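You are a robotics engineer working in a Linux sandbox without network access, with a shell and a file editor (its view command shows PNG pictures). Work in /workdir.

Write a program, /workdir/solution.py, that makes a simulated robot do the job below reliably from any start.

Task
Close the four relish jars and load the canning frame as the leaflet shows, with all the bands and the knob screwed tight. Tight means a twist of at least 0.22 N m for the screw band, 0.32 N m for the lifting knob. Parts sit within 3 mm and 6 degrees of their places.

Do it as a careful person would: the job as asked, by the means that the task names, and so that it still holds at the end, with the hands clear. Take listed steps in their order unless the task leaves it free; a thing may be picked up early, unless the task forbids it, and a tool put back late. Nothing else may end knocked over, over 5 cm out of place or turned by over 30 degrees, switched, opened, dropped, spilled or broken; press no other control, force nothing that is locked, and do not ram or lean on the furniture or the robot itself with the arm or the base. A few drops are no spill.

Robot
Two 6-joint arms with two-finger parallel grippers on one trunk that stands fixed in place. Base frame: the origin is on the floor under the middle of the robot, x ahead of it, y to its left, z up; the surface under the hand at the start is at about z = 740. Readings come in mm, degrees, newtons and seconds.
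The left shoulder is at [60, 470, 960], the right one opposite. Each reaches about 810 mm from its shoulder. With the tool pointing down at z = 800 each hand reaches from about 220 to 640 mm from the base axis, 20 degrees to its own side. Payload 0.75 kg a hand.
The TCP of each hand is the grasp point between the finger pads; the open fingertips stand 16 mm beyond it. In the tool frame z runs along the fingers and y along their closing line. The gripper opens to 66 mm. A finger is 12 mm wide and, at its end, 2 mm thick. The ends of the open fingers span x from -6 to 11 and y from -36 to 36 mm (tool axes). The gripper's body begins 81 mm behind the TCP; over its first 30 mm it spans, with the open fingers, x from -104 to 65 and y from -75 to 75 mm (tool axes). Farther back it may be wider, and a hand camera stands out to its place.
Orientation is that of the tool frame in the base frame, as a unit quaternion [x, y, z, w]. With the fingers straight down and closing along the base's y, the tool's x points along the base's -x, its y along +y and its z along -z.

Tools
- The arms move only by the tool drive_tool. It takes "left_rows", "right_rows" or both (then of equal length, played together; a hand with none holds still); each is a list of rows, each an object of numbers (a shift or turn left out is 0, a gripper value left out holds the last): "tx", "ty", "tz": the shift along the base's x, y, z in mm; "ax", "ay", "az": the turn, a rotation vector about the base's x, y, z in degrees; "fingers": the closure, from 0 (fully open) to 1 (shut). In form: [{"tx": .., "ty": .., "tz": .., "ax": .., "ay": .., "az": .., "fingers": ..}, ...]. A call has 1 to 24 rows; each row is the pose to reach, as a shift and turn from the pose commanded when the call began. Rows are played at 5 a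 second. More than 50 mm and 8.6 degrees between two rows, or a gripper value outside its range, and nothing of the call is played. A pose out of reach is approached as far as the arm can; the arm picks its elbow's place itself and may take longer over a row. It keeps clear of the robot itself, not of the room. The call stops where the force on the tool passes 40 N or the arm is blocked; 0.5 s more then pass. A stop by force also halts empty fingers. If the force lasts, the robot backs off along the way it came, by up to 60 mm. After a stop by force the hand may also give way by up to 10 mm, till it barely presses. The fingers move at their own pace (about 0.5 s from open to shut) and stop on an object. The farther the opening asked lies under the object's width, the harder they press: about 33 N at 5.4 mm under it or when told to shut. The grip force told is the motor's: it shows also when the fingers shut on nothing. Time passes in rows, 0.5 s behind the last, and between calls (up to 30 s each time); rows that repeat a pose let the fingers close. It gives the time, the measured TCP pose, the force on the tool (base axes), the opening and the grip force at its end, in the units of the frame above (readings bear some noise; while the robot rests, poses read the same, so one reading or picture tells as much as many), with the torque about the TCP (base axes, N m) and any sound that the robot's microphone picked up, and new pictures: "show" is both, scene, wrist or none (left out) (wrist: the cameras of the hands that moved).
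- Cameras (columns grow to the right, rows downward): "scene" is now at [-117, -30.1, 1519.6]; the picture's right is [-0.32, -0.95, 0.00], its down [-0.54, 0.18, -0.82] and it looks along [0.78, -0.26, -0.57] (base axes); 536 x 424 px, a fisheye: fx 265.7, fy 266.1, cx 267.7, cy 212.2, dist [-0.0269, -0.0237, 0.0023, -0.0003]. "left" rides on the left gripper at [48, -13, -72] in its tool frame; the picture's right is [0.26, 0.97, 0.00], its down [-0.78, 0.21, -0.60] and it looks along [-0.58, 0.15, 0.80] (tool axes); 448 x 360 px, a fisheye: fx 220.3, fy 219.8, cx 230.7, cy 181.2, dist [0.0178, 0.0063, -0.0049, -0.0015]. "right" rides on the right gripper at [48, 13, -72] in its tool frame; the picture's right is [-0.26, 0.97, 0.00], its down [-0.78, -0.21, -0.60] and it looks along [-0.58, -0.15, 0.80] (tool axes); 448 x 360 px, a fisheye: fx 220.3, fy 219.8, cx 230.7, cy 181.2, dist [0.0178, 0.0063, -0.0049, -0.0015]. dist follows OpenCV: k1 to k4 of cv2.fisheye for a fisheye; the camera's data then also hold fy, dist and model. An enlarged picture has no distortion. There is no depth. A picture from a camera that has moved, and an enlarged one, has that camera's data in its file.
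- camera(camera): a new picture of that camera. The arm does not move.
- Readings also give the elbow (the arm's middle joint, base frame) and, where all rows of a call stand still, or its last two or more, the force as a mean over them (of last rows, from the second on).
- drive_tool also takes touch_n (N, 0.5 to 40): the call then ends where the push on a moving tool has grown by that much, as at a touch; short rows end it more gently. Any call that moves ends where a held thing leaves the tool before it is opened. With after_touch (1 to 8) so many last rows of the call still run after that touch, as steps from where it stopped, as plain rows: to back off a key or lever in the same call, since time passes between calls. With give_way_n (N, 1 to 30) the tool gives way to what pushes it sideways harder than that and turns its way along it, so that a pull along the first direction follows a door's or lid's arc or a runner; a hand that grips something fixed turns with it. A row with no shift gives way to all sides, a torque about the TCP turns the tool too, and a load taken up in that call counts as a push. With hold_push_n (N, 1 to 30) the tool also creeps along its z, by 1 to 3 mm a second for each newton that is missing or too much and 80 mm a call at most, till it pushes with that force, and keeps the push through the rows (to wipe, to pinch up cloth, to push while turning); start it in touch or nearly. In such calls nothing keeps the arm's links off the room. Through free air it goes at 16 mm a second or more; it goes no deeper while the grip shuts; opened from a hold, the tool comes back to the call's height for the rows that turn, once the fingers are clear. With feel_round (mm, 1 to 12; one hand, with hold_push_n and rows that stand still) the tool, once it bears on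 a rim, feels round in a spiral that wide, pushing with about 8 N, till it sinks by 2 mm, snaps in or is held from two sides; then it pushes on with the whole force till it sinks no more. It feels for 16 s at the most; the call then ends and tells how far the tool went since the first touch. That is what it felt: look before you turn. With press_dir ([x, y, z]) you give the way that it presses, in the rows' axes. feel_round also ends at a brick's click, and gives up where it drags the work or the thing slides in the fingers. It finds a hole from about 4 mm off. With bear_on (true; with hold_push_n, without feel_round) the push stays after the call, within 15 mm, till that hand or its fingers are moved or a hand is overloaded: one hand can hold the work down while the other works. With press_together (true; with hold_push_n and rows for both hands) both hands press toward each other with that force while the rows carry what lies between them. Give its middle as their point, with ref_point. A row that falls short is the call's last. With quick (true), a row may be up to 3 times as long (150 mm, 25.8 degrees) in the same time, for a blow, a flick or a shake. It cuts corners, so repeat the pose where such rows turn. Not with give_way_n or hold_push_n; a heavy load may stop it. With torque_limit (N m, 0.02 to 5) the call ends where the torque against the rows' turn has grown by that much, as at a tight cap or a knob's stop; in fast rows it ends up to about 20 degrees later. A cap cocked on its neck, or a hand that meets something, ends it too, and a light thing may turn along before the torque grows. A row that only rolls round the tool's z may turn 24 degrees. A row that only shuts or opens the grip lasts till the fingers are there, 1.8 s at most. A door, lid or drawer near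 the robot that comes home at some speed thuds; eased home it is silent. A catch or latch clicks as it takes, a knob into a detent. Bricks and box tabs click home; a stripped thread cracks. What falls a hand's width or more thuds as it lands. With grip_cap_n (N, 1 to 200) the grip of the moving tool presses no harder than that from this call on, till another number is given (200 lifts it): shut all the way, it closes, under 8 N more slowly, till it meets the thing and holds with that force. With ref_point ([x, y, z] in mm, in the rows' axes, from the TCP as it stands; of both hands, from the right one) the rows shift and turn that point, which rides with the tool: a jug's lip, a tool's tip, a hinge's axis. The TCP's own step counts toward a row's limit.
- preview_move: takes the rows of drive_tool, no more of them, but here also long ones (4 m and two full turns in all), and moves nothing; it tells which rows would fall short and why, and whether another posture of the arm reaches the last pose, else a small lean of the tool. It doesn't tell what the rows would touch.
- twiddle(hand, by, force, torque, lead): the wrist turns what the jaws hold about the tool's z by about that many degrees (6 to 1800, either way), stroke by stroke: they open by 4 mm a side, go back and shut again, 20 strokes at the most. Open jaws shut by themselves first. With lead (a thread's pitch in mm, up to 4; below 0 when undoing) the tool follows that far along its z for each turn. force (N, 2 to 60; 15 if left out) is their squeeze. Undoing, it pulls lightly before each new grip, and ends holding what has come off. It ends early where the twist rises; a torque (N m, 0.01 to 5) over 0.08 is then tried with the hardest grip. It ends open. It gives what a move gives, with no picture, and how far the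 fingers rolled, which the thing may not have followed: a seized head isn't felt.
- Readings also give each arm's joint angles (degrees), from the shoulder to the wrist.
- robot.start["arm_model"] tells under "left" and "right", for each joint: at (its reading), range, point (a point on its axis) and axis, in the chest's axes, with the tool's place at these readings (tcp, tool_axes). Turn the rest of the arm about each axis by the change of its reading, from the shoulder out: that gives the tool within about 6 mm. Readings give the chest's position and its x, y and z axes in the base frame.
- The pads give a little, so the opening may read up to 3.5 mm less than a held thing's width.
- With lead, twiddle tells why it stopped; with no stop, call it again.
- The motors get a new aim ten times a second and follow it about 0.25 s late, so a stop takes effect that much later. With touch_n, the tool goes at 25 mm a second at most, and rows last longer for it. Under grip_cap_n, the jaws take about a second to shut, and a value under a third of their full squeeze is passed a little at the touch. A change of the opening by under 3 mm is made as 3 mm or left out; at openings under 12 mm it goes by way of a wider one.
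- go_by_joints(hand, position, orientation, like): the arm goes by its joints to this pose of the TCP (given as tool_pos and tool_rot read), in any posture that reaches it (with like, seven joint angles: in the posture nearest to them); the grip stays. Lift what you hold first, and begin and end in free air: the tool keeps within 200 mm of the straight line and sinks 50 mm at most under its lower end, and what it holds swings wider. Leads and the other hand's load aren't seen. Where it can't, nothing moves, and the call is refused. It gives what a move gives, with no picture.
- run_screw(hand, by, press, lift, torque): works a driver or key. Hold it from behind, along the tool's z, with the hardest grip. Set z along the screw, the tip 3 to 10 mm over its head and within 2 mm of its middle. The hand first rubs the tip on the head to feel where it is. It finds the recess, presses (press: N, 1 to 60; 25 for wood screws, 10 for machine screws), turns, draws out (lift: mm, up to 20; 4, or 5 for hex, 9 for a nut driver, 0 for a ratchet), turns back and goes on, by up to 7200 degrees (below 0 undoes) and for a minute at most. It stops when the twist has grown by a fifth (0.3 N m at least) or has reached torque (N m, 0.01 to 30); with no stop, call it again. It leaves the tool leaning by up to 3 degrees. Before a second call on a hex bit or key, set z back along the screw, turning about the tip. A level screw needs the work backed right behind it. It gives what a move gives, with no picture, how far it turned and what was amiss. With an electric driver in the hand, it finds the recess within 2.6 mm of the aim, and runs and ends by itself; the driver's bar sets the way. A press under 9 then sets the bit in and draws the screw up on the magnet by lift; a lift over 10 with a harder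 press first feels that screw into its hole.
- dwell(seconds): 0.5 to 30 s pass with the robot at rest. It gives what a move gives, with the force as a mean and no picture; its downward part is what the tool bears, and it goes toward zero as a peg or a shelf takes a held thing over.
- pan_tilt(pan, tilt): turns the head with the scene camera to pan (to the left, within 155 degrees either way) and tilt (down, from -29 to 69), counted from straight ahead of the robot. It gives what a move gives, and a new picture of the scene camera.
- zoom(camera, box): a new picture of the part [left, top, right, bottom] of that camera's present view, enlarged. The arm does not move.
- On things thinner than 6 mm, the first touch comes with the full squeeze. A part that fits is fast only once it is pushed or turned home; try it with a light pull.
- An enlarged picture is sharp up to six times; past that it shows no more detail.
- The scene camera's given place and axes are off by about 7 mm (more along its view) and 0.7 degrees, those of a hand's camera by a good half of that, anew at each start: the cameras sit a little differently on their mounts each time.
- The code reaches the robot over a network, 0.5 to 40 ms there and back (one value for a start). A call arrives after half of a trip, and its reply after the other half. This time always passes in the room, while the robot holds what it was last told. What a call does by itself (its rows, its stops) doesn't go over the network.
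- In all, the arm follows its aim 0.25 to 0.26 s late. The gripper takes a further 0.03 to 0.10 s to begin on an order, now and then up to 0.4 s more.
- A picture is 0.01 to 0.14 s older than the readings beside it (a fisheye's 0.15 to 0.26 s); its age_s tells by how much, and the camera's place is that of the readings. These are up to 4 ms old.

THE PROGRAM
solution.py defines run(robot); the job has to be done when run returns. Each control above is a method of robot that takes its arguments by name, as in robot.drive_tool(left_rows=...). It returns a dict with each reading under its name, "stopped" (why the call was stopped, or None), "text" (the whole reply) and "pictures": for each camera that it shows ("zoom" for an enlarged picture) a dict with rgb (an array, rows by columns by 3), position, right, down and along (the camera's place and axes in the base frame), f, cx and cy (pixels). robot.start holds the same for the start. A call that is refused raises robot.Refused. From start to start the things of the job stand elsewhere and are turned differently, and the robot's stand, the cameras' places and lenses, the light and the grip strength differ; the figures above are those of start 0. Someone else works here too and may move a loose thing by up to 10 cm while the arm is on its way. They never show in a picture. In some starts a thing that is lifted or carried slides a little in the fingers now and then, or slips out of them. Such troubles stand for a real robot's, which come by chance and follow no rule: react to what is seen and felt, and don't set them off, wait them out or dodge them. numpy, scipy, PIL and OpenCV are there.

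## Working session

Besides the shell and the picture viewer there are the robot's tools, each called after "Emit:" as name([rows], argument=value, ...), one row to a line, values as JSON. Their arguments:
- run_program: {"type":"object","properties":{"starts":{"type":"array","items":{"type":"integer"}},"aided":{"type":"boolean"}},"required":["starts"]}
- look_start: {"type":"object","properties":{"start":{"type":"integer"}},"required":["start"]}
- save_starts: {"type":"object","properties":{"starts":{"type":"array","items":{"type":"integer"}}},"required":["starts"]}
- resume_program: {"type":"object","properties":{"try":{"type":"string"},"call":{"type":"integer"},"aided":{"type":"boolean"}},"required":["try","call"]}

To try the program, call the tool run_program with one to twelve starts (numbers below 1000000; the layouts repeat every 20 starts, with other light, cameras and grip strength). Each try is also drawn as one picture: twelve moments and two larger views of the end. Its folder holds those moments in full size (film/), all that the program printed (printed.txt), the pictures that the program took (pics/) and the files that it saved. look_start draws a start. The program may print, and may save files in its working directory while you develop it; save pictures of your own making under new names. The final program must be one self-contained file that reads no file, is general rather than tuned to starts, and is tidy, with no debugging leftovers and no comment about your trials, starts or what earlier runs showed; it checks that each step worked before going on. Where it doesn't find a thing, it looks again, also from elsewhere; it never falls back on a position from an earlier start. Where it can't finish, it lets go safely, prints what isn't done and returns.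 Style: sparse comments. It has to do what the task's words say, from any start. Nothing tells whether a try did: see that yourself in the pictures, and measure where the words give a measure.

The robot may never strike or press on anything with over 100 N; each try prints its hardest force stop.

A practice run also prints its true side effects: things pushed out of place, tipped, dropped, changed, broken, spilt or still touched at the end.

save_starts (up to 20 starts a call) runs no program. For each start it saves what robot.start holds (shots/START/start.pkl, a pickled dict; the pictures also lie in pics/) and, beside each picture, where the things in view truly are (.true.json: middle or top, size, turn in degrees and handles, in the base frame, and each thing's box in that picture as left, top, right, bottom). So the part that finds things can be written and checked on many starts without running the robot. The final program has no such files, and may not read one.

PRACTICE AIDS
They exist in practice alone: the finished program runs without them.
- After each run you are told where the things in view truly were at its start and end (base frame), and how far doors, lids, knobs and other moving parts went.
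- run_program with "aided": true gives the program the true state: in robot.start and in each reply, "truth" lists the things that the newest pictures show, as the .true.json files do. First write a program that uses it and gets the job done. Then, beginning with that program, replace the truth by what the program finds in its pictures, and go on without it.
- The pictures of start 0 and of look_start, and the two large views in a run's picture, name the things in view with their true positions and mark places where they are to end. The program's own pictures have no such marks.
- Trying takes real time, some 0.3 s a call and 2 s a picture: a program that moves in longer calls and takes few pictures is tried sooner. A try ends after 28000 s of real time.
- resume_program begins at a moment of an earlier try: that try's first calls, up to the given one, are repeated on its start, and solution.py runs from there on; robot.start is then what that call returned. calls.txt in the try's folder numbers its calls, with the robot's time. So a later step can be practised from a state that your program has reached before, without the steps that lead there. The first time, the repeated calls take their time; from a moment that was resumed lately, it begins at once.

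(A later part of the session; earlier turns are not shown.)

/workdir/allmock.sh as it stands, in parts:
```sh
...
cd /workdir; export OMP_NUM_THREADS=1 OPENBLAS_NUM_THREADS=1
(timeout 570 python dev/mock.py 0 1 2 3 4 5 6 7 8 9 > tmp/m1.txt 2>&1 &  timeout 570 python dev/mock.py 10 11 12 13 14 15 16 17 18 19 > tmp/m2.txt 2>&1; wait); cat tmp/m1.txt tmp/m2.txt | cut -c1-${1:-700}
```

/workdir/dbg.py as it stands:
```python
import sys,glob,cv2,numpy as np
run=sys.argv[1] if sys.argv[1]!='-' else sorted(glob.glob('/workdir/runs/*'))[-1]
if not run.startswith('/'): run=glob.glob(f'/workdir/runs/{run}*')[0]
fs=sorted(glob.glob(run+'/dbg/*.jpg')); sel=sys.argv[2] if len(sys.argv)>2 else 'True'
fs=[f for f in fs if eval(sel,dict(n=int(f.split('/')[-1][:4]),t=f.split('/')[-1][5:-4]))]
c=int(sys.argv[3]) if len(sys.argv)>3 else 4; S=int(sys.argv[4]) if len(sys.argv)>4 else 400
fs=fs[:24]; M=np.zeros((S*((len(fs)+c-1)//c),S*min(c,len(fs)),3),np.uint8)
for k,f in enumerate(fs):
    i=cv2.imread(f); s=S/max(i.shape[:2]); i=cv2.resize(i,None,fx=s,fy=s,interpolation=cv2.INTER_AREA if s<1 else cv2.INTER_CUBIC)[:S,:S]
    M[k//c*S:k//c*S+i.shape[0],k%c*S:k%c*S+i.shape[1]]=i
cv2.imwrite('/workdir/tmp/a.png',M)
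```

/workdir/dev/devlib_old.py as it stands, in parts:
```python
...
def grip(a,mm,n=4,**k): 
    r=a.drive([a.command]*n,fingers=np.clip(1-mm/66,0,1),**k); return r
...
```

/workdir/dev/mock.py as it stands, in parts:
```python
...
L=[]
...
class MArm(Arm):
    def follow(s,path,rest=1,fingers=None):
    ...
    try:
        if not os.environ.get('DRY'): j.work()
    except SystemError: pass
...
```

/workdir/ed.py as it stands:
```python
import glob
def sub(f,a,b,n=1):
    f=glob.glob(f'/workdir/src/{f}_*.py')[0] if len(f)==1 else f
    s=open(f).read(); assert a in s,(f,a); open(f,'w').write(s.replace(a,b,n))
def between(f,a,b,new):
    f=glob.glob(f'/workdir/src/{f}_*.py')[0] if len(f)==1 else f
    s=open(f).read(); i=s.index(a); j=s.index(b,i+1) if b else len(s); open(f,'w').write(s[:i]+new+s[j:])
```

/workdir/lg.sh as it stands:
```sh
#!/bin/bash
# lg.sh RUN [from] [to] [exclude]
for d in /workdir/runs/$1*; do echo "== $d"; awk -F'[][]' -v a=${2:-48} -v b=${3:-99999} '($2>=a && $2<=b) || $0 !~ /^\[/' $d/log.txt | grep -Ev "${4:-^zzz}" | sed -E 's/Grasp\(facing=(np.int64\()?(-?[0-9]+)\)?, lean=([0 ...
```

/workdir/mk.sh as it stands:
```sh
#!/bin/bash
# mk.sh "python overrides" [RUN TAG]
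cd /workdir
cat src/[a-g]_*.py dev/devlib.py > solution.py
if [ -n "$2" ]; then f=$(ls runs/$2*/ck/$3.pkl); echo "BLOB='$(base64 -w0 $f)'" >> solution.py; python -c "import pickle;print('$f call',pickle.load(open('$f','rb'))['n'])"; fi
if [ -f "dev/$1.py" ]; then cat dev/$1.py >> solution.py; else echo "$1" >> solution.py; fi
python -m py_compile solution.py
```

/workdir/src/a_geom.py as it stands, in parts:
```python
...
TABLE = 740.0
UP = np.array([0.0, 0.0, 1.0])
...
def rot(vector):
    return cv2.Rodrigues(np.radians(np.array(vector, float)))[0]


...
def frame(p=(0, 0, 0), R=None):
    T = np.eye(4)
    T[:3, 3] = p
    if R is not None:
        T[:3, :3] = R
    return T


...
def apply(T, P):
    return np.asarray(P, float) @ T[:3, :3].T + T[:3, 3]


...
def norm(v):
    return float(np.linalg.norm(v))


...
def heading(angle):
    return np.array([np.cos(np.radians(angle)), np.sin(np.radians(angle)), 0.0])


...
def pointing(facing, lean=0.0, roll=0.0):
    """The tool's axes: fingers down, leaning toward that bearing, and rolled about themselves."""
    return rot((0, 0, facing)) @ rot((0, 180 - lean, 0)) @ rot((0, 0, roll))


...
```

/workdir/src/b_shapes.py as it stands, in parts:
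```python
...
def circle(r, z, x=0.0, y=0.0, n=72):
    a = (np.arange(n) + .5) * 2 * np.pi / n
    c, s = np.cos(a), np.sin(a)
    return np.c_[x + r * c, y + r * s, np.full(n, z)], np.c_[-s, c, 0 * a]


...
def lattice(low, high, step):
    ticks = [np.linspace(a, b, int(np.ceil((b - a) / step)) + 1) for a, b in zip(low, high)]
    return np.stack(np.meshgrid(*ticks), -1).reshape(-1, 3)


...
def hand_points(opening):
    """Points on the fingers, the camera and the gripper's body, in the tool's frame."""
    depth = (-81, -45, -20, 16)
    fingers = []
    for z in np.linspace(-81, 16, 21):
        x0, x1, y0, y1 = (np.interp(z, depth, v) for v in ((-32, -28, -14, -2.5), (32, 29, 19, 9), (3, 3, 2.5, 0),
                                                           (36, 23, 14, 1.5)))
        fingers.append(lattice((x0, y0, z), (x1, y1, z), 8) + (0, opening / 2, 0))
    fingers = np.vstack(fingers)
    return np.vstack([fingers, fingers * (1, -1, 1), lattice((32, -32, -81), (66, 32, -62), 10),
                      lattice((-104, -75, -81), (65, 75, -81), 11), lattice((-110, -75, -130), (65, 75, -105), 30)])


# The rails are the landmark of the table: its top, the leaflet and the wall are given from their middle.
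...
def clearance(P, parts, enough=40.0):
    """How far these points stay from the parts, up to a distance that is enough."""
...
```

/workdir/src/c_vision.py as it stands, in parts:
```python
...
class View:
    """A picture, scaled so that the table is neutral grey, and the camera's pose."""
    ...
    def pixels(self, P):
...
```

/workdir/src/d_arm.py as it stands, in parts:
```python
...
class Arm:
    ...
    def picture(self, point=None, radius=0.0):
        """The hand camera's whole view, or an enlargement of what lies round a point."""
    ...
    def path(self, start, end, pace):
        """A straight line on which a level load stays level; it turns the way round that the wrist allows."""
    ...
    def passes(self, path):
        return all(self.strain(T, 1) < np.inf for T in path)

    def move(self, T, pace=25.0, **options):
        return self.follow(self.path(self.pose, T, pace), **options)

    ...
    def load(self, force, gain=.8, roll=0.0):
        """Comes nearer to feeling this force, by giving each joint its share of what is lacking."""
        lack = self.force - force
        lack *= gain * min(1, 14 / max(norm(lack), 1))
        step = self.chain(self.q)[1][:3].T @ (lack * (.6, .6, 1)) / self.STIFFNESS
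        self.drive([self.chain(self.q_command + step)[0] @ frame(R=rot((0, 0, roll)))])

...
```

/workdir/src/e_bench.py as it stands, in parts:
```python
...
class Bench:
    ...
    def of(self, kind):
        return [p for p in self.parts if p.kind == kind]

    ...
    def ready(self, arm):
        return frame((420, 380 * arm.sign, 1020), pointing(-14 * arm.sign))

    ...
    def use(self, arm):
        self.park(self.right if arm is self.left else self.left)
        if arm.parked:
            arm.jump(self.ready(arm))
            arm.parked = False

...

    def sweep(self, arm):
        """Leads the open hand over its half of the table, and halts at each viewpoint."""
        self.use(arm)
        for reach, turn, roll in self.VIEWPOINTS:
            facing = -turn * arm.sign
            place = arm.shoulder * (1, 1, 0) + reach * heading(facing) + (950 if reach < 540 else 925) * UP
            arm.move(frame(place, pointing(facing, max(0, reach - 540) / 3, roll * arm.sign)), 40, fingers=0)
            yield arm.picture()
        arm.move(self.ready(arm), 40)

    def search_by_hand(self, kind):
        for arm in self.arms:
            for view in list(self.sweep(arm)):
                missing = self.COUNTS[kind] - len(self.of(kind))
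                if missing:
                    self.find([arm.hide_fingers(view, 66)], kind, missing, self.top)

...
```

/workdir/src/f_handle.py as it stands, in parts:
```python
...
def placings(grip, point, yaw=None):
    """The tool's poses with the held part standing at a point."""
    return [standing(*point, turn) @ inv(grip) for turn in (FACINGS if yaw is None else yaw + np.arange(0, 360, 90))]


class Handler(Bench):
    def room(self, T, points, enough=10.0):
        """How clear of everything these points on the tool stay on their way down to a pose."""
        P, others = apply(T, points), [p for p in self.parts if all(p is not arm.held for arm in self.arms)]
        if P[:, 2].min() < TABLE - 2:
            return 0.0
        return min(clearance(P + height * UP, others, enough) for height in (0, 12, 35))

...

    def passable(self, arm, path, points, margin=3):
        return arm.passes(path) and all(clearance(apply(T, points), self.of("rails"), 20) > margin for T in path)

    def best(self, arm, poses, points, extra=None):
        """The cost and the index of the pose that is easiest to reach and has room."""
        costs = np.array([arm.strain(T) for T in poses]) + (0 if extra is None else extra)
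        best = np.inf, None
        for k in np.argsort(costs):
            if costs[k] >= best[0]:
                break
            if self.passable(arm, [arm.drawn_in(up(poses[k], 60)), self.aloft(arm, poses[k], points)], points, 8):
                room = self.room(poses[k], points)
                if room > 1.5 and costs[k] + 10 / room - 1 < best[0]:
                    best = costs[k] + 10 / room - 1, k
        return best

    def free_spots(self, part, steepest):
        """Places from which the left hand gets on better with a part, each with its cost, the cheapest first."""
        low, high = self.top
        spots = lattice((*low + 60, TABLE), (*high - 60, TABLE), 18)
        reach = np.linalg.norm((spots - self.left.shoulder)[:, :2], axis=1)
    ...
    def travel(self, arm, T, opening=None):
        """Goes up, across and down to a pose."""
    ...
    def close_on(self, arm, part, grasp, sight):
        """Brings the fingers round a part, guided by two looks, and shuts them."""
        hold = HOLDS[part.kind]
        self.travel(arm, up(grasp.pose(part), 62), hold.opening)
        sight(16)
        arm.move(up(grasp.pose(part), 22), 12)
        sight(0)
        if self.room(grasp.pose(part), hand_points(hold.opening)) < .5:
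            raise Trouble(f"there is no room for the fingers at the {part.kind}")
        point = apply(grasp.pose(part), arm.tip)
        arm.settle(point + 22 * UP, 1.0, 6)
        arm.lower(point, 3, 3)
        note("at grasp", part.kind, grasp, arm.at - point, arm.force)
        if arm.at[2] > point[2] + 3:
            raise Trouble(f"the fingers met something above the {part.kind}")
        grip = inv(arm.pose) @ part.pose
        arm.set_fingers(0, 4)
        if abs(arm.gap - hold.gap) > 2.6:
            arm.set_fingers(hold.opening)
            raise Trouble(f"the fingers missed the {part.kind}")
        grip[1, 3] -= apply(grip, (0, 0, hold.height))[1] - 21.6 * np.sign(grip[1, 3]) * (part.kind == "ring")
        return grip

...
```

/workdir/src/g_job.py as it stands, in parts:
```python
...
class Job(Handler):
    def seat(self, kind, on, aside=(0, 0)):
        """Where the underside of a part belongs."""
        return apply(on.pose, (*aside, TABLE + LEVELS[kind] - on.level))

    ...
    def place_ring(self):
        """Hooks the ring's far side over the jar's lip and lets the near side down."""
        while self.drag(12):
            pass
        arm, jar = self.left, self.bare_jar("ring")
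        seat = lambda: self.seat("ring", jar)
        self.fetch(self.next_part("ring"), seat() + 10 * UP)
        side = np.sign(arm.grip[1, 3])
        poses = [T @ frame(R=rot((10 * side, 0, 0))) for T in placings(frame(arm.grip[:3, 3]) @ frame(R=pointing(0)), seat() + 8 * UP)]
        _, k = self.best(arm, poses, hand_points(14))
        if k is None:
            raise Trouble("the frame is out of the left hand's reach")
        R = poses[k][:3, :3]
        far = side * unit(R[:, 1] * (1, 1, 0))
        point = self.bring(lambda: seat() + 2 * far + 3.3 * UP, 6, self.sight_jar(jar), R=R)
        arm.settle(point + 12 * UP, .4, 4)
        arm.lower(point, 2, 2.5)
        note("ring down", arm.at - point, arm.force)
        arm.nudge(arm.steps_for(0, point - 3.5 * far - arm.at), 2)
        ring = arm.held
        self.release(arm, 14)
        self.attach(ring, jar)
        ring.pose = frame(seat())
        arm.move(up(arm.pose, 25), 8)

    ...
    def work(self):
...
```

View /workdir/tmp/a.png

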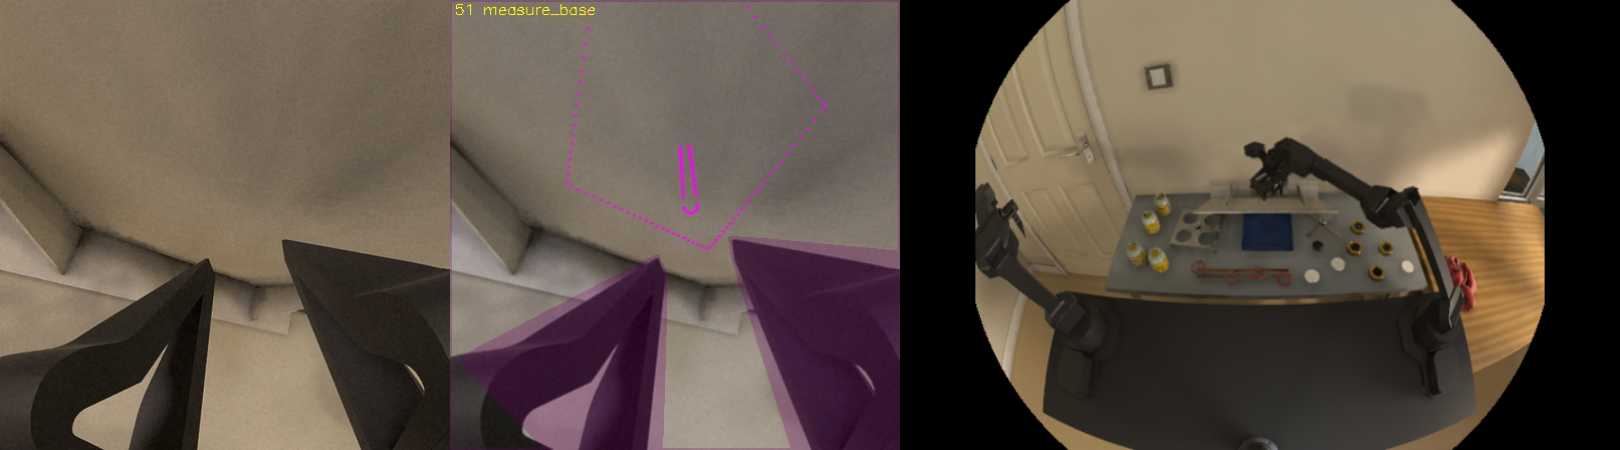

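```bash
cd /workdir && ls runs/046_start11/film; cat runs/046_start11/printed.txt | head; python - <<'E'
import cv2,glob,numpy as np
fs=sorted(glob.glob('/workdir/runs/046_start11/film/*'))
ims=[cv2.imread(f) for f in fs]
print(ims[0].shape)
h,w=ims[0].shape[:2]
ims=[cv2.resize(i[int(.1*h):int(.8*h),int(.15*w):int(.85*w)],(440,300)) for i in ims]
cv2.imwrite('/workdir/tmp/a.png',np.vstack([np.hstack(ims[k:k+4]) for k in (0,4,8)]))
E
cat runs/046_start11/calls.txt | awk '{printf "%s:%s:%s ", $1,$2,$4}'
```

```text
00_0s.png
01_6s.png
02_39s.png
03_45s.png
04_51s.png
05_59s.png
06_71s.png
07_77s.png
08_82s.png
09_87s.png
10_108s.png
11_108s.png
51 trouble the base is not where it was
last begun real 139
(400, 640, 3)
1:3.1:go_by_joints 2:5.6:go_by_joints 3:6.8:pan_tilt 4:6.9:zoom 5:6.9:zoom 6:7.0:zoom 7:7.0:zoom 8:39.1:go_by_joints 9:40.9:drive_tool 10:40.9:camera 11:43.2:drive_tool 12:43.2:camera 13:43.2:zoom 14:45.4:drive_tool 15:45.4:camera 16:48.7:drive_tool 17:48.8:camera 18:48.8:zoom 19:50.9:drive_tool 20:50.9:camera 21:53.9:drive_tool 22:53.9:camera 23:53.9:zoom 24:59.3:drive_tool 25:64.8:go_by_joints 26:66.9:go_by_joints 27:68.6:drive_tool 28:68.7:camera 29:71.0:drive_tool 30:71.0:camera 31:71.0:zoom 32:73.2:drive_tool 33:73.2:camera 34:76.5:drive_tool 35:76.5:camera 36:76.6:zoom 37:78.7:drive_tool 38:78.7:camera 39:81.7:drive_tool 40:81.7:camera 41:81.7:zoom 42:87.1:drive_tool 43:87.8:drive_tool 44:101.3:go_by_joints 45:101.3:zoom 46:101.4:zoom 47:101.4:zoom 48:101.5:zoom 49:104.8:go_by_joints 50:107.8:drive_tool 51:107.9:zoom 
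```

View /workdir/tmp/a.png

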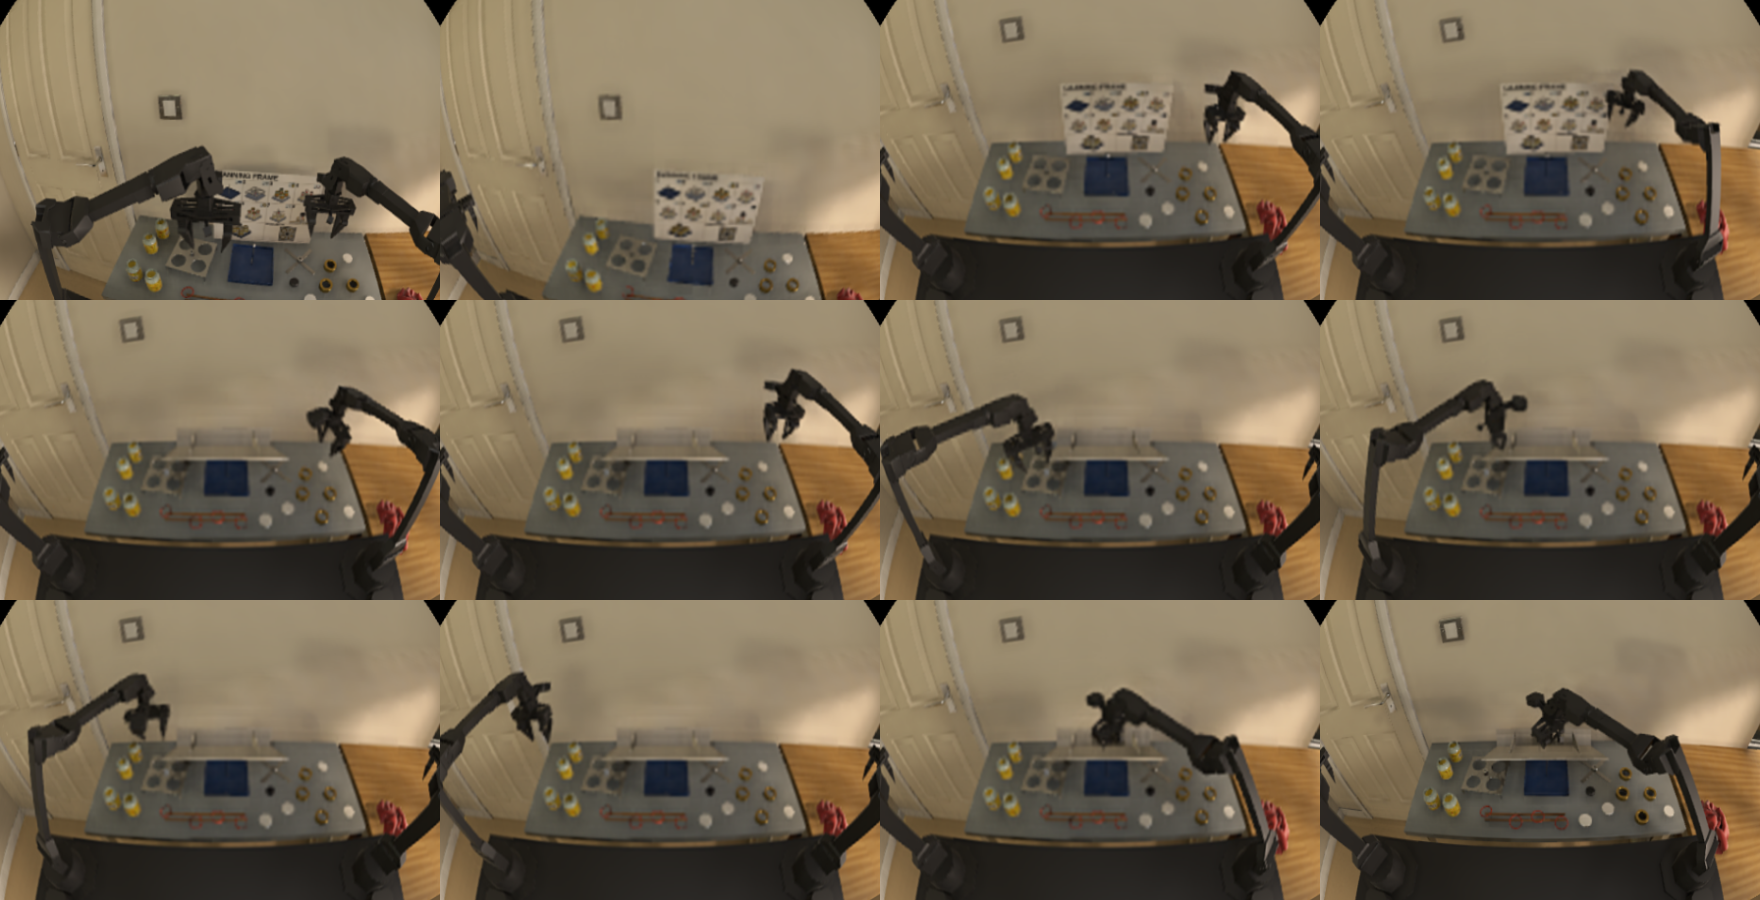

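```bash
cd /workdir
cat > dev/x1.py <<'E'
def go(job):
    arm=job.left
    job.travel(arm,job.ready(arm),66)
    for k,(f,r) in enumerate(((-14,0),(-14,90),(-14,-90))):
        arm.move(frame((400,250,1050),pointing(f,0,r)),30)
        job.head.lens=View(job.robot.pan_tilt(pan=25,tilt=35)["pictures"]["scene"])
        v=job.head.picture(apply(arm.pose,(0,0,-90)),190)
        im=np.clip(v.rgb*200,0,255).astype(np.uint8)[...,::-1].copy(); im=cv2.resize(im,None,fx=1.4,fy=1.4)
        for p in v.pixels(apply(arm.pose,hand_points(66))): cv2.circle(im,(int(p[0]*1.4),int(p[1]*1.4)),1,(0,255,0),-1)
        cv2.imwrite(f'h{k}.png',im)
E
./mk.sh x1 047_start2 ring1; python - <<'E'
import json,glob
for n in (0,3,11):
    for f in glob.glob(f'/workdir/shots/{n}/pics/*scene*.true.json'):
        d=json.load(open(f)); d=d if isinstance(d,list) else d.get('things',d)
        print(n,[t for t in d if 'leaf' in t['name'] or 'rail' in t['name']])
E
```

```text
runs/047_start2/ck/ring1.pkl call 342
0 []
3 []
11 []
```

Emit:
resume_program(try="047_start2", call=342, aided=true)

```text
start 2: the program ran to its end; ended at 445 s after 11 calls; force stops 0; side effects: none; picture: runs/048_start2/film.png
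truly, at the start (base frame, mm): canning frame base middle [556.0, -20.0, 799.0], turned -95.0 degrees; jar spacer plate middle [578.0, 177.0, 765.0], turned -83.0 degrees; corn relish jar middle [726.0, 340.0, 778.0], turned 140.0 degrees; sealing ring middle [430.0, 224.0, 742.0], turned -100.0 degrees; jar lid middle [406.0, -493.0, 746.0], turned -99.0 degrees; corn relish jar middle [494.0, 443.0, 778.0], turned 149.0 degrees; sealing ring middle [425.0, 87.0, 750.0], turned -90.0 degrees; jar lid middle [526.0, -505.0, 746.0], turned 17.0 degrees; corn relish jar middle [603.0, 322.0, 778.0], turned -8.0 degrees; sealing ring middle [425.0, 9.0, 750.0], turned -90.0 degrees; jar lid middle [439.0, -377.0, 746.0], turned 67.0 degrees; corn relish jar middle [417.0, 334.0, 778.0], turned -170.0 degrees; sealing ring middle [423.0, -65.0, 750.0], turned -84.0 degrees; jar lid middle [490.0, -254.0, 746.0], turned 4.0 degrees; hold-down cross middle [630.0, -230.0, 749.0], turned -90.0 degrees; screw band middle [403.0, -171.0, 749.0], turned -19.0 degrees
truly, at the end (base frame, mm): canning frame base middle [517.0, 337.0, 799.0], turned -97.0 degrees; jar spacer plate middle [517.0, 337.0, 771.0], turned 173.0 degrees; corn relish jar middle [553.0, 290.0, 784.0], turned 145.0 degrees; sealing ring middle [482.0, 382.0, 820.0], turned -43.0 degrees; jar lid middle [406.0, -493.0, 746.0], turned -99.0 degrees; corn relish jar middle [562.0, 372.0, 784.0], turned 147.0 degrees; sealing ring middle [425.0, 87.0, 750.0], turned -90.0 degrees; jar lid middle [526.0, -505.0, 746.0], turned 17.0 degrees; corn relish jar middle [471.0, 300.0, 784.0], turned 11.0 degrees; sealing ring middle [425.0, 9.0, 750.0], turned -90.0 degrees; jar lid middle [439.0, -377.0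, 746.0], turned 67.0 degrees; corn relish jar middle [482.0, 382.0, 784.0], turned 178.0 degrees; sealing ring middle [423.0, -65.0, 750.0], turned -84.0 degrees; jar lid middle [490.0, -254.0, 746.0], turned 4.0 degrees; hold-down cross middle [630.0, -230.0, 749.0], turned -90.0 degrees; screw band middle [403.0, -171.0, 749.0], turned -19.0 degrees
last None real 14
```

```bash
cd /workdir && python - <<'E'
import cv2,numpy as np
ims=[cv2.imread(f'/workdir/runs/048_start2/h{k}.png') for k in range(3)]
print(ims[0].shape)
cv2.imwrite('/workdir/tmp/a.png',np.hstack([cv2.resize(i,(600,600)) for i in ims]))
E
```

```text
(750, 750, 3)
```

View /workdir/tmp/a.png

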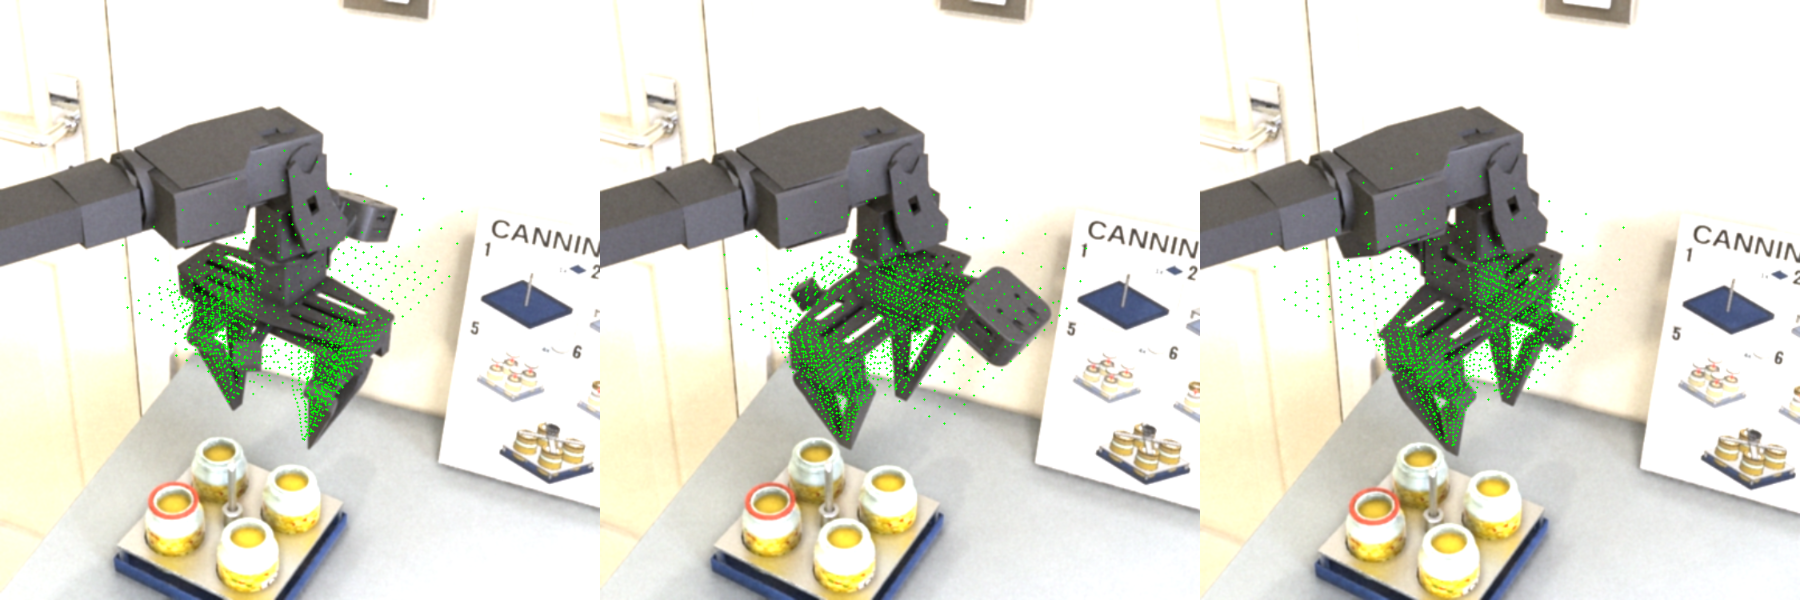

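```bash
cd /workdir && python - <<'E'
from ed import *
sub('b','''    return np.vstack([fingers, fingers * (1, -1, 1), lattice((32, -32, -81), (66, 32, -62), 10),
                      lattice((-104, -75, -81), (65, 75, -81), 11), lattice((-110, -75, -130), (65, 75, -105), 30)])''',
'''    return np.vstack([fingers, fingers * (1, -1, 1), lattice((32, -32, -81), (66, 32, -62), 10),
                      lattice((-38, -76, -81), (38, 76, -81), 10), lattice((-106, -28, -81), (-38, 28, -81), 10),
                      lattice((-40, -76, -115), (66, 76, -115), 30), lattice((-122, -28, -145), (-122, 28, -100), 30),
                      lattice((-40, -40, -230), (40, 40, -160), 80)])''')
between('e','    def sweep(self, arm):','    def search_by_hand','''    def passable(self, arm, path, points, margin=3):
        """Whether the arm can follow a path, and keeps so far from the leaflet and the wall."""
        return arm.passes(path) and all(clearance(apply(T, points), self.of("rails")) > margin for T in path)

    def sweep(self, arm):
        """Leads the open hand over its half of the table, and halts at each viewpoint."""
        self.use(arm)
        for farthest, turn, roll in self.VIEWPOINTS:
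            for reach in range(farthest, 330, -25):
                facing = -turn * arm.sign
                place = arm.shoulder * (1, 1, 0) + reach * heading(facing) + (950 if reach < 540 else 925) * UP
                T = frame(place, pointing(facing, max(0, reach - 540) / 3, roll * arm.sign))
                there, back = arm.path(arm.pose, T, 40), arm.path(T, self.ready(arm), 40)
                if self.passable(arm, there + back, hand_points(66), 35):
                    arm.follow(there, fingers=0)
                    yield arm.picture()
                    break
        arm.move(self.ready(arm), 40)

''')
between('f','    def passable(self','    def best(','')
sub('g','''poses = [T @ frame(R=rot((10 * side, 0, 0))) for T in placings(frame(arm.grip[:3, 3]) @ frame(R=pointing(0)), seat() + 8 * UP)]''',
'''level = frame(arm.grip[:3, 3], pointing(0))
        poses = [T @ frame(R=rot((10 * side, 0, 0))) for T in placings(level, seat() + 15 * UP)]''')
sub('dev/mock.py','''        if not os.environ.get('DRY'): j.work()''','''        for a_ in j.arms[::-1]:
            a_.picture=lambda: a_.pose
            L.append('sw'+','.join(f"{norm((X[:3,3]-a_.shoulder)[:2]):.0f}" for X in list(j.sweep(a_))))
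        if not os.environ.get('DRY'): j.work()''')
E
cat allmock.sh; nproc; DRY=1 python dev/mock.py 0 1 2 3 4 5 11 12 2>&1 | cut -c1-200; ./mk.sh "G['stop']='lid4'; G['max']=2" 047_start2 ring1
```

```text
#!/bin/bash
cd /workdir; export OMP_NUM_THREADS=1 OPENBLAS_NUM_THREADS=1
(timeout 570 python dev/mock.py 0 1 2 3 4 5 6 7 8 9 > tmp/m1.txt 2>&1 &  timeout 570 python dev/mock.py 10 11 12 13 14 15 16 17 18 19 > tmp/m2.txt 2>&1; wait); cat tmp/m1.txt tmp/m2.txt | cut -c1-${1:-700}
2
0 [425.  40.] 1s sw480,420,570,560,400,500 sw480,420,570,560,400,500 [576.  -3.]
1 [425. -11.] 1s sw480,420,545,560,400,500 sw480,420,570,560,400,500 [569. -65.]
2 [425.  56.] 1s sw480,420,570,560,400,500 sw480,420,570,560,400,500 [556. -20.]
3 [425. 111.] 1s sw480,420,570,560,400,500 sw480,420,570,560,400,500 [614.  28.]
4 [425. 134.] 1s sw480,420,570,560,400,500 sw480,420,570,560,400,500 [605.  70.]
5 [425. 182.] 1s sw480,420,570,560,400,500 sw480,420,545,560,400,500 [577. 134.]
11 [325.  40.] 1s sw480,420,470,460,400,500 sw480,420,470,535,400,500 [497. -33.]
12 [325.  41.] 1s sw480,420,470,460,400,500 sw480,420,470,535,400,500 [492. -42.]
runs/047_start2/ck/ring1.pkl call 342
```

Emit:
resume_program(try="047_start2", call=342, aided=true)

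```text
start 2: the program ran to its end; ended at 483 s after 52 calls; force stops 0; side effects: none; picture: runs/049_start2/film.png
truly, at the start (base frame, mm): canning frame base middle [556.0, -20.0, 799.0], turned -95.0 degrees; jar spacer plate middle [578.0, 177.0, 765.0], turned -83.0 degrees; corn relish jar middle [726.0, 340.0, 778.0], turned 140.0 degrees; sealing ring middle [430.0, 224.0, 742.0], turned -100.0 degrees; jar lid middle [406.0, -493.0, 746.0], turned -99.0 degrees; corn relish jar middle [494.0, 443.0, 778.0], turned 149.0 degrees; sealing ring middle [425.0, 87.0, 750.0], turned -90.0 degrees; jar lid middle [526.0, -505.0, 746.0], turned 17.0 degrees; corn relish jar middle [603.0, 322.0, 778.0], turned -8.0 degrees; sealing ring middle [425.0, 9.0, 750.0], turned -90.0 degrees; jar lid middle [439.0, -377.0, 746.0], turned 67.0 degrees; corn relish jar middle [417.0, 334.0, 778.0], turned -170.0 degrees; sealing ring middle [423.0, -65.0, 750.0], turned -84.0 degrees; jar lid middle [490.0, -254.0, 746.0], turned 4.0 degrees; hold-down cross middle [630.0, -230.0, 749.0], turned -90.0 degrees; screw band middle [403.0, -171.0, 749.0], turned -19.0 degrees
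truly, at the end (base frame, mm): canning frame base middle [517.0, 337.0, 799.0], turned -97.0 degrees; jar spacer plate middle [517.0, 337.0, 771.0], turned 173.0 degrees; corn relish jar middle [553.0, 290.0, 784.0], turned 145.0 degrees; sealing ring middle [482.0, 382.0, 820.0], turned -43.0 degrees; jar lid middle [406.0, -493.0, 746.0], turned -99.0 degrees; corn relish jar middle [562.0, 372.0, 784.0], turned 147.0 degrees; sealing ring middle [473.0, 301.0, 820.0], turned -104.0 degrees; jar lid middle [526.0, -505.0, 746.0], turned 17.0 degrees; corn relish jar middle [472.0, 300.0, 784.0], turned 12.0 degrees; sealing ring middle [425.0, 9.0, 750.0], turned -90.0 degrees; jar lid middle [439.0, -377.0, 746.0], turned 67.0 degrees; corn relish jar middle [482.0, 382.0, 784.0], turned 178.0 degrees; sealing ring middle [423.0, -65.0, 750.0], turned -84.0 degrees; jar lid middle [490.0, -254.0, 746.0], turned 4.0 degrees; hold-down cross middle [630.0, -230.0, 749.0], turned -90.0 degrees; screw band middle [403.0, -171.0, 749.0], turned -19.0 degrees
346 trouble there is no room for the fingers at the ring
394 trouble there is no room for the fingers at the ring
last ring2 real 69
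```

```bash
cd /workdir && ./lg.sh 049 340; python dbg.py 049 "t.endswith('ring') or t.endswith('jar')" 5 360
```

```text
== /workdir/runs/049_start2
[342] fetch ring [425.2 94.1 747.8] left True G(0,0,0,1)
[344] m ring 0.99 [-0.1 -0.2 -0.2 0. ] err [1.3 9.2 -0.4] tilt 1/0
[346] m ring 0.98 [0.4 -0.1 0.4 -0. ] err [1.6 9. -0. ] tilt 1/0
[346] TROUBLE there is no room for the fingers at the ring ['place_ring', 'fetch', 'take', 'close_on']
[353] stock [1, 4, 4, 1, 4, 1, 4, 1]
[353] fetch ring [425.4 94.1 747.5] left True G(0,0,0,1)
[356] m ring 0.99 [0.7 -0.2 -0.2 0. ] err [1.1 9.2 -0.7] tilt 1/0
[358] m ring 0.98 [0.3 -0.2 0.7 0. ] err [1.4 9. 0. ] tilt 1/0
[364] at grasp ring G(0,0,0,1) [-0.3 0.3 -1.1] [-2.2 3.5 1.4]
[367] grip ring 0.99 [-0.2 1.3 -0.5 0. ] err [1.3 8.9 -0.9] tilt 1/0 [2.8 22.9 15.6]
[369] m jar 0.78 [0.8 -0.7 0.6 -0. ] err [0.2 8.2 -1.3] | held 0.97 [-0.1 -0.5 0.3] err [1.1 8.1 0.6] tilt 8/10
[371] m jar 0.85 [0.7 0.1 0.9 -1. ] err [1. 8.2 -0.4] | held 0.97 [-0.1 0.4 0.1] err [1.7 7.9 -0.5] tilt 8/10
[384] ring down [-0.1 -0. 0.4] [-3.4 0.5 7.6]
[389] m jar 0.83 [0.4 -0.5 0.6 -0. ] err [1.4 8.8 0.2]
[390] misfit ring 0.80 [-0.1 -0.1 0.3 -0. ] err [0.4 7.7 1. ] tilt 1/0
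[390] sits ring [0.5 0.2 0.3] [1.1 0.1] [-0.5 -0.4 0.1]
[390] CHECKPOINT ring2 clock 477.4 real 63
[390] fetch ring [425.3 15.2 747.9] left True G(0,0,0,-1)
[392] m ring 0.97 [0.8 -0.4 -1.8 0. ] err [1.1 9.2 -1.9]
[394] m ring 1.00 [1. -0.1 1.4 -0. ] err [2.1 9.2 -0.6] tilt 1/0
[394] TROUBLE there is no room for the fingers at the ring ['place_ring', 'fetch', 'take', 'close_on']
[394] CHECKPOINT end clock 483.0 real 69
```

View /workdir/tmp/a.png

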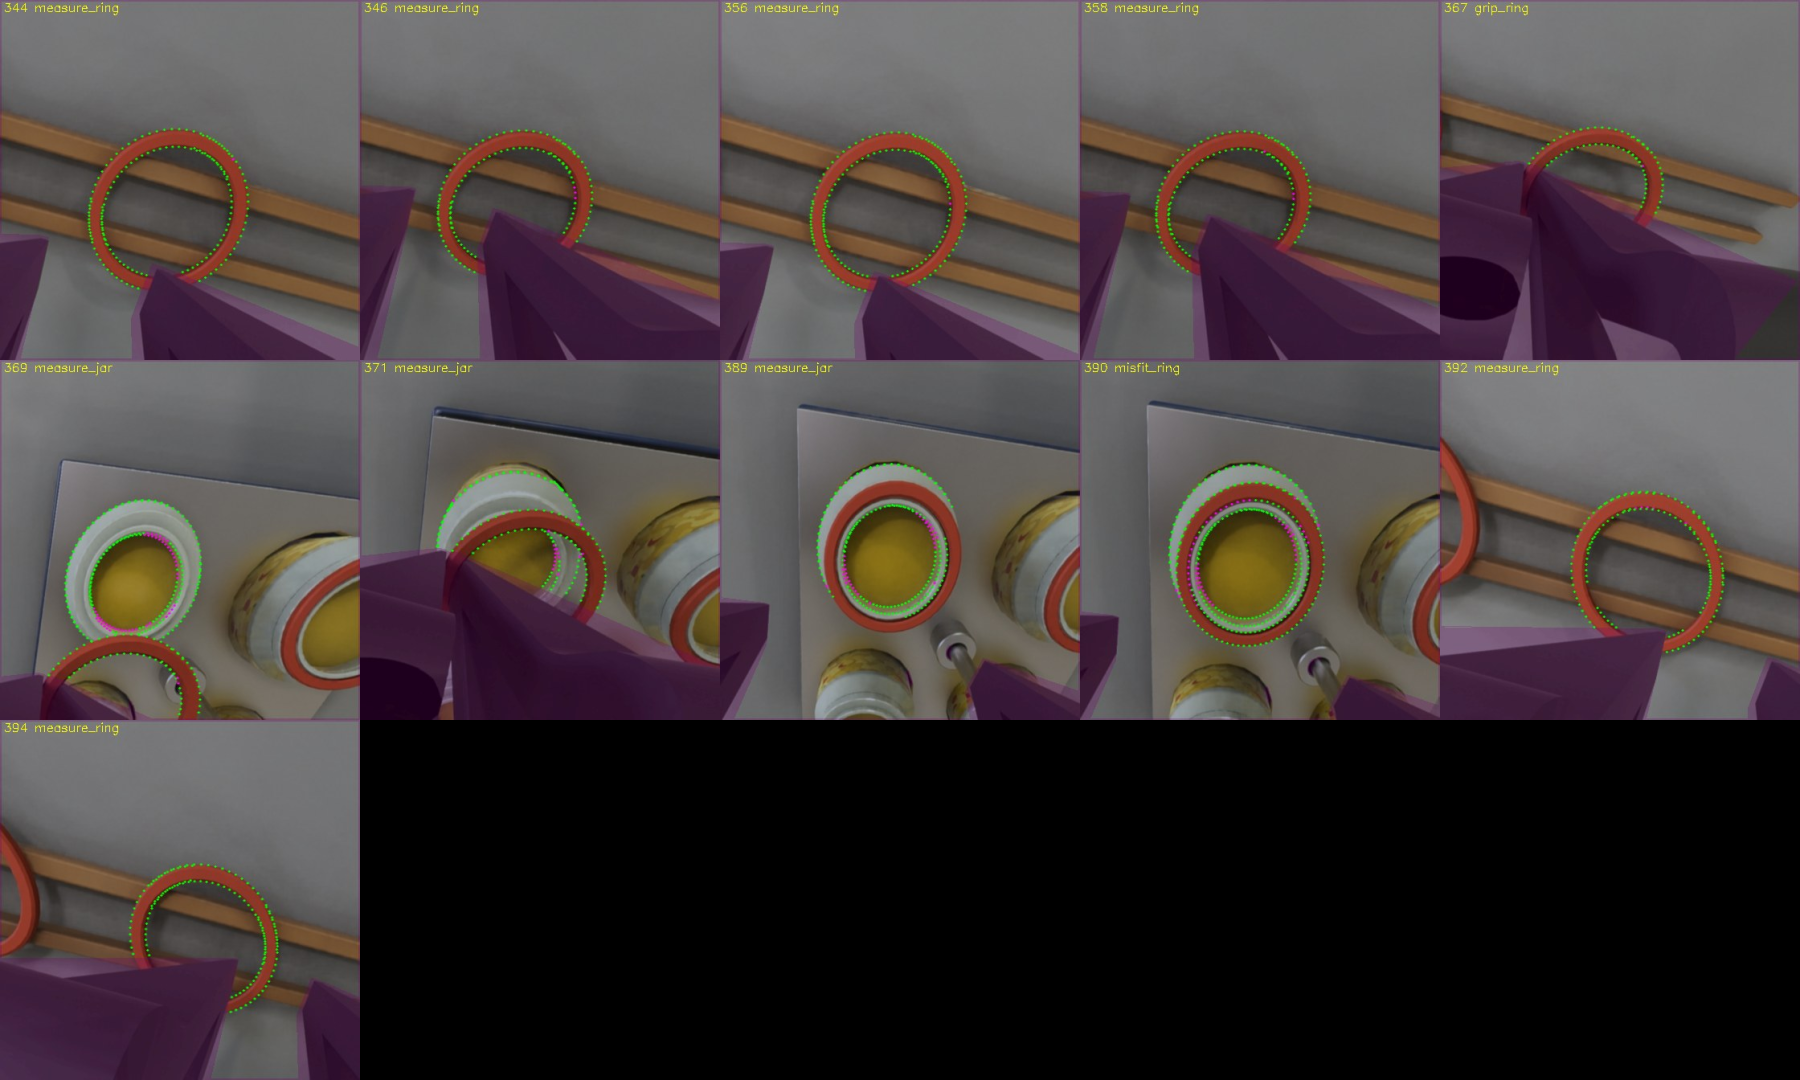

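```bash
cd /workdir && python - <<'E'
from ed import *
sub('f','hand_points(hold.opening)) < .5:','hand_points(hold.opening)) < -1.5:')
sub('f','''        if P[:, 2].min() < TABLE - 2:
            return 0.0''','''        if P[:, 2].min() < TABLE - 2:
            return min(0.0, P[:, 2].min() - TABLE + 3)''')
E
./mk.sh "G['stop']='lid4'; G['max']=3" 049_start2 ring2
```

```text
runs/049_start2/ck/ring2.pkl call 390
```

Emit:
resume_program(try="049_start2", call=390, aided=true)

```text
start 2: the program ran to its end; ended at 959 s after 415 calls; force stops 0; side effects: none; picture: runs/050_start2/film.png
truly, at the start (base frame, mm): canning frame base middle [556.0, -20.0, 799.0], turned -95.0 degrees; jar spacer plate middle [578.0, 177.0, 765.0], turned -83.0 degrees; corn relish jar middle [726.0, 340.0, 778.0], turned 140.0 degrees; sealing ring middle [430.0, 224.0, 742.0], turned -100.0 degrees; jar lid middle [406.0, -493.0, 746.0], turned -99.0 degrees; corn relish jar middle [494.0, 443.0, 778.0], turned 149.0 degrees; sealing ring middle [425.0, 87.0, 750.0], turned -90.0 degrees; jar lid middle [526.0, -505.0, 746.0], turned 17.0 degrees; corn relish jar middle [603.0, 322.0, 778.0], turned -8.0 degrees; sealing ring middle [425.0, 9.0, 750.0], turned -90.0 degrees; jar lid middle [439.0, -377.0, 746.0], turned 67.0 degrees; corn relish jar middle [417.0, 334.0, 778.0], turned -170.0 degrees; sealing ring middle [423.0, -65.0, 750.0], turned -84.0 degrees; jar lid middle [490.0, -254.0, 746.0], turned 4.0 degrees; hold-down cross middle [630.0, -230.0, 749.0], turned -90.0 degrees; screw band middle [403.0, -171.0, 749.0], turned -19.0 degrees
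truly, at the end (base frame, mm): canning frame base middle [517.0, 337.0, 799.0], turned -97.0 degrees; jar spacer plate middle [518.0, 337.0, 771.0], turned 173.0 degrees; corn relish jar middle [553.0, 290.0, 784.0], turned 145.0 degrees; sealing ring middle [484.0, 381.0, 820.0], turned -41.0 degrees; jar lid middle [564.0, 373.0, 822.0], turned -69.0 degrees; corn relish jar middle [564.0, 373.0, 784.0], turned 146.0 degrees; sealing ring middle [474.0, 302.0, 820.0], turned -104.0 degrees; jar lid middle [553.0, 291.0, 822.0], turned 92.0 degrees; corn relish jar middle [473.0, 301.0, 784.0], turned 11.0 degrees; sealing ring middle [564.0, 373.0, 820.0], turned -108.0 degrees; jar lid middle [474.0, 301.0, 822.0], turned 83.0 degrees; corn relish jar middle [484.0, 381.0, 784.0], turned 180.0 degrees; jar lid middle [483.0, 381.0, 822.0], turned 48.0 degrees; hold-down cross middle [630.0, -230.0, 749.0], turned -90.0 degrees; screw band middle [403.0, -171.0, 749.0], turned -19.0 degrees; screw band middle [583.0, -341.0, 749.0], turned -93.0 degrees
456 trouble the ring is not where it was
last lid4 real 500
```

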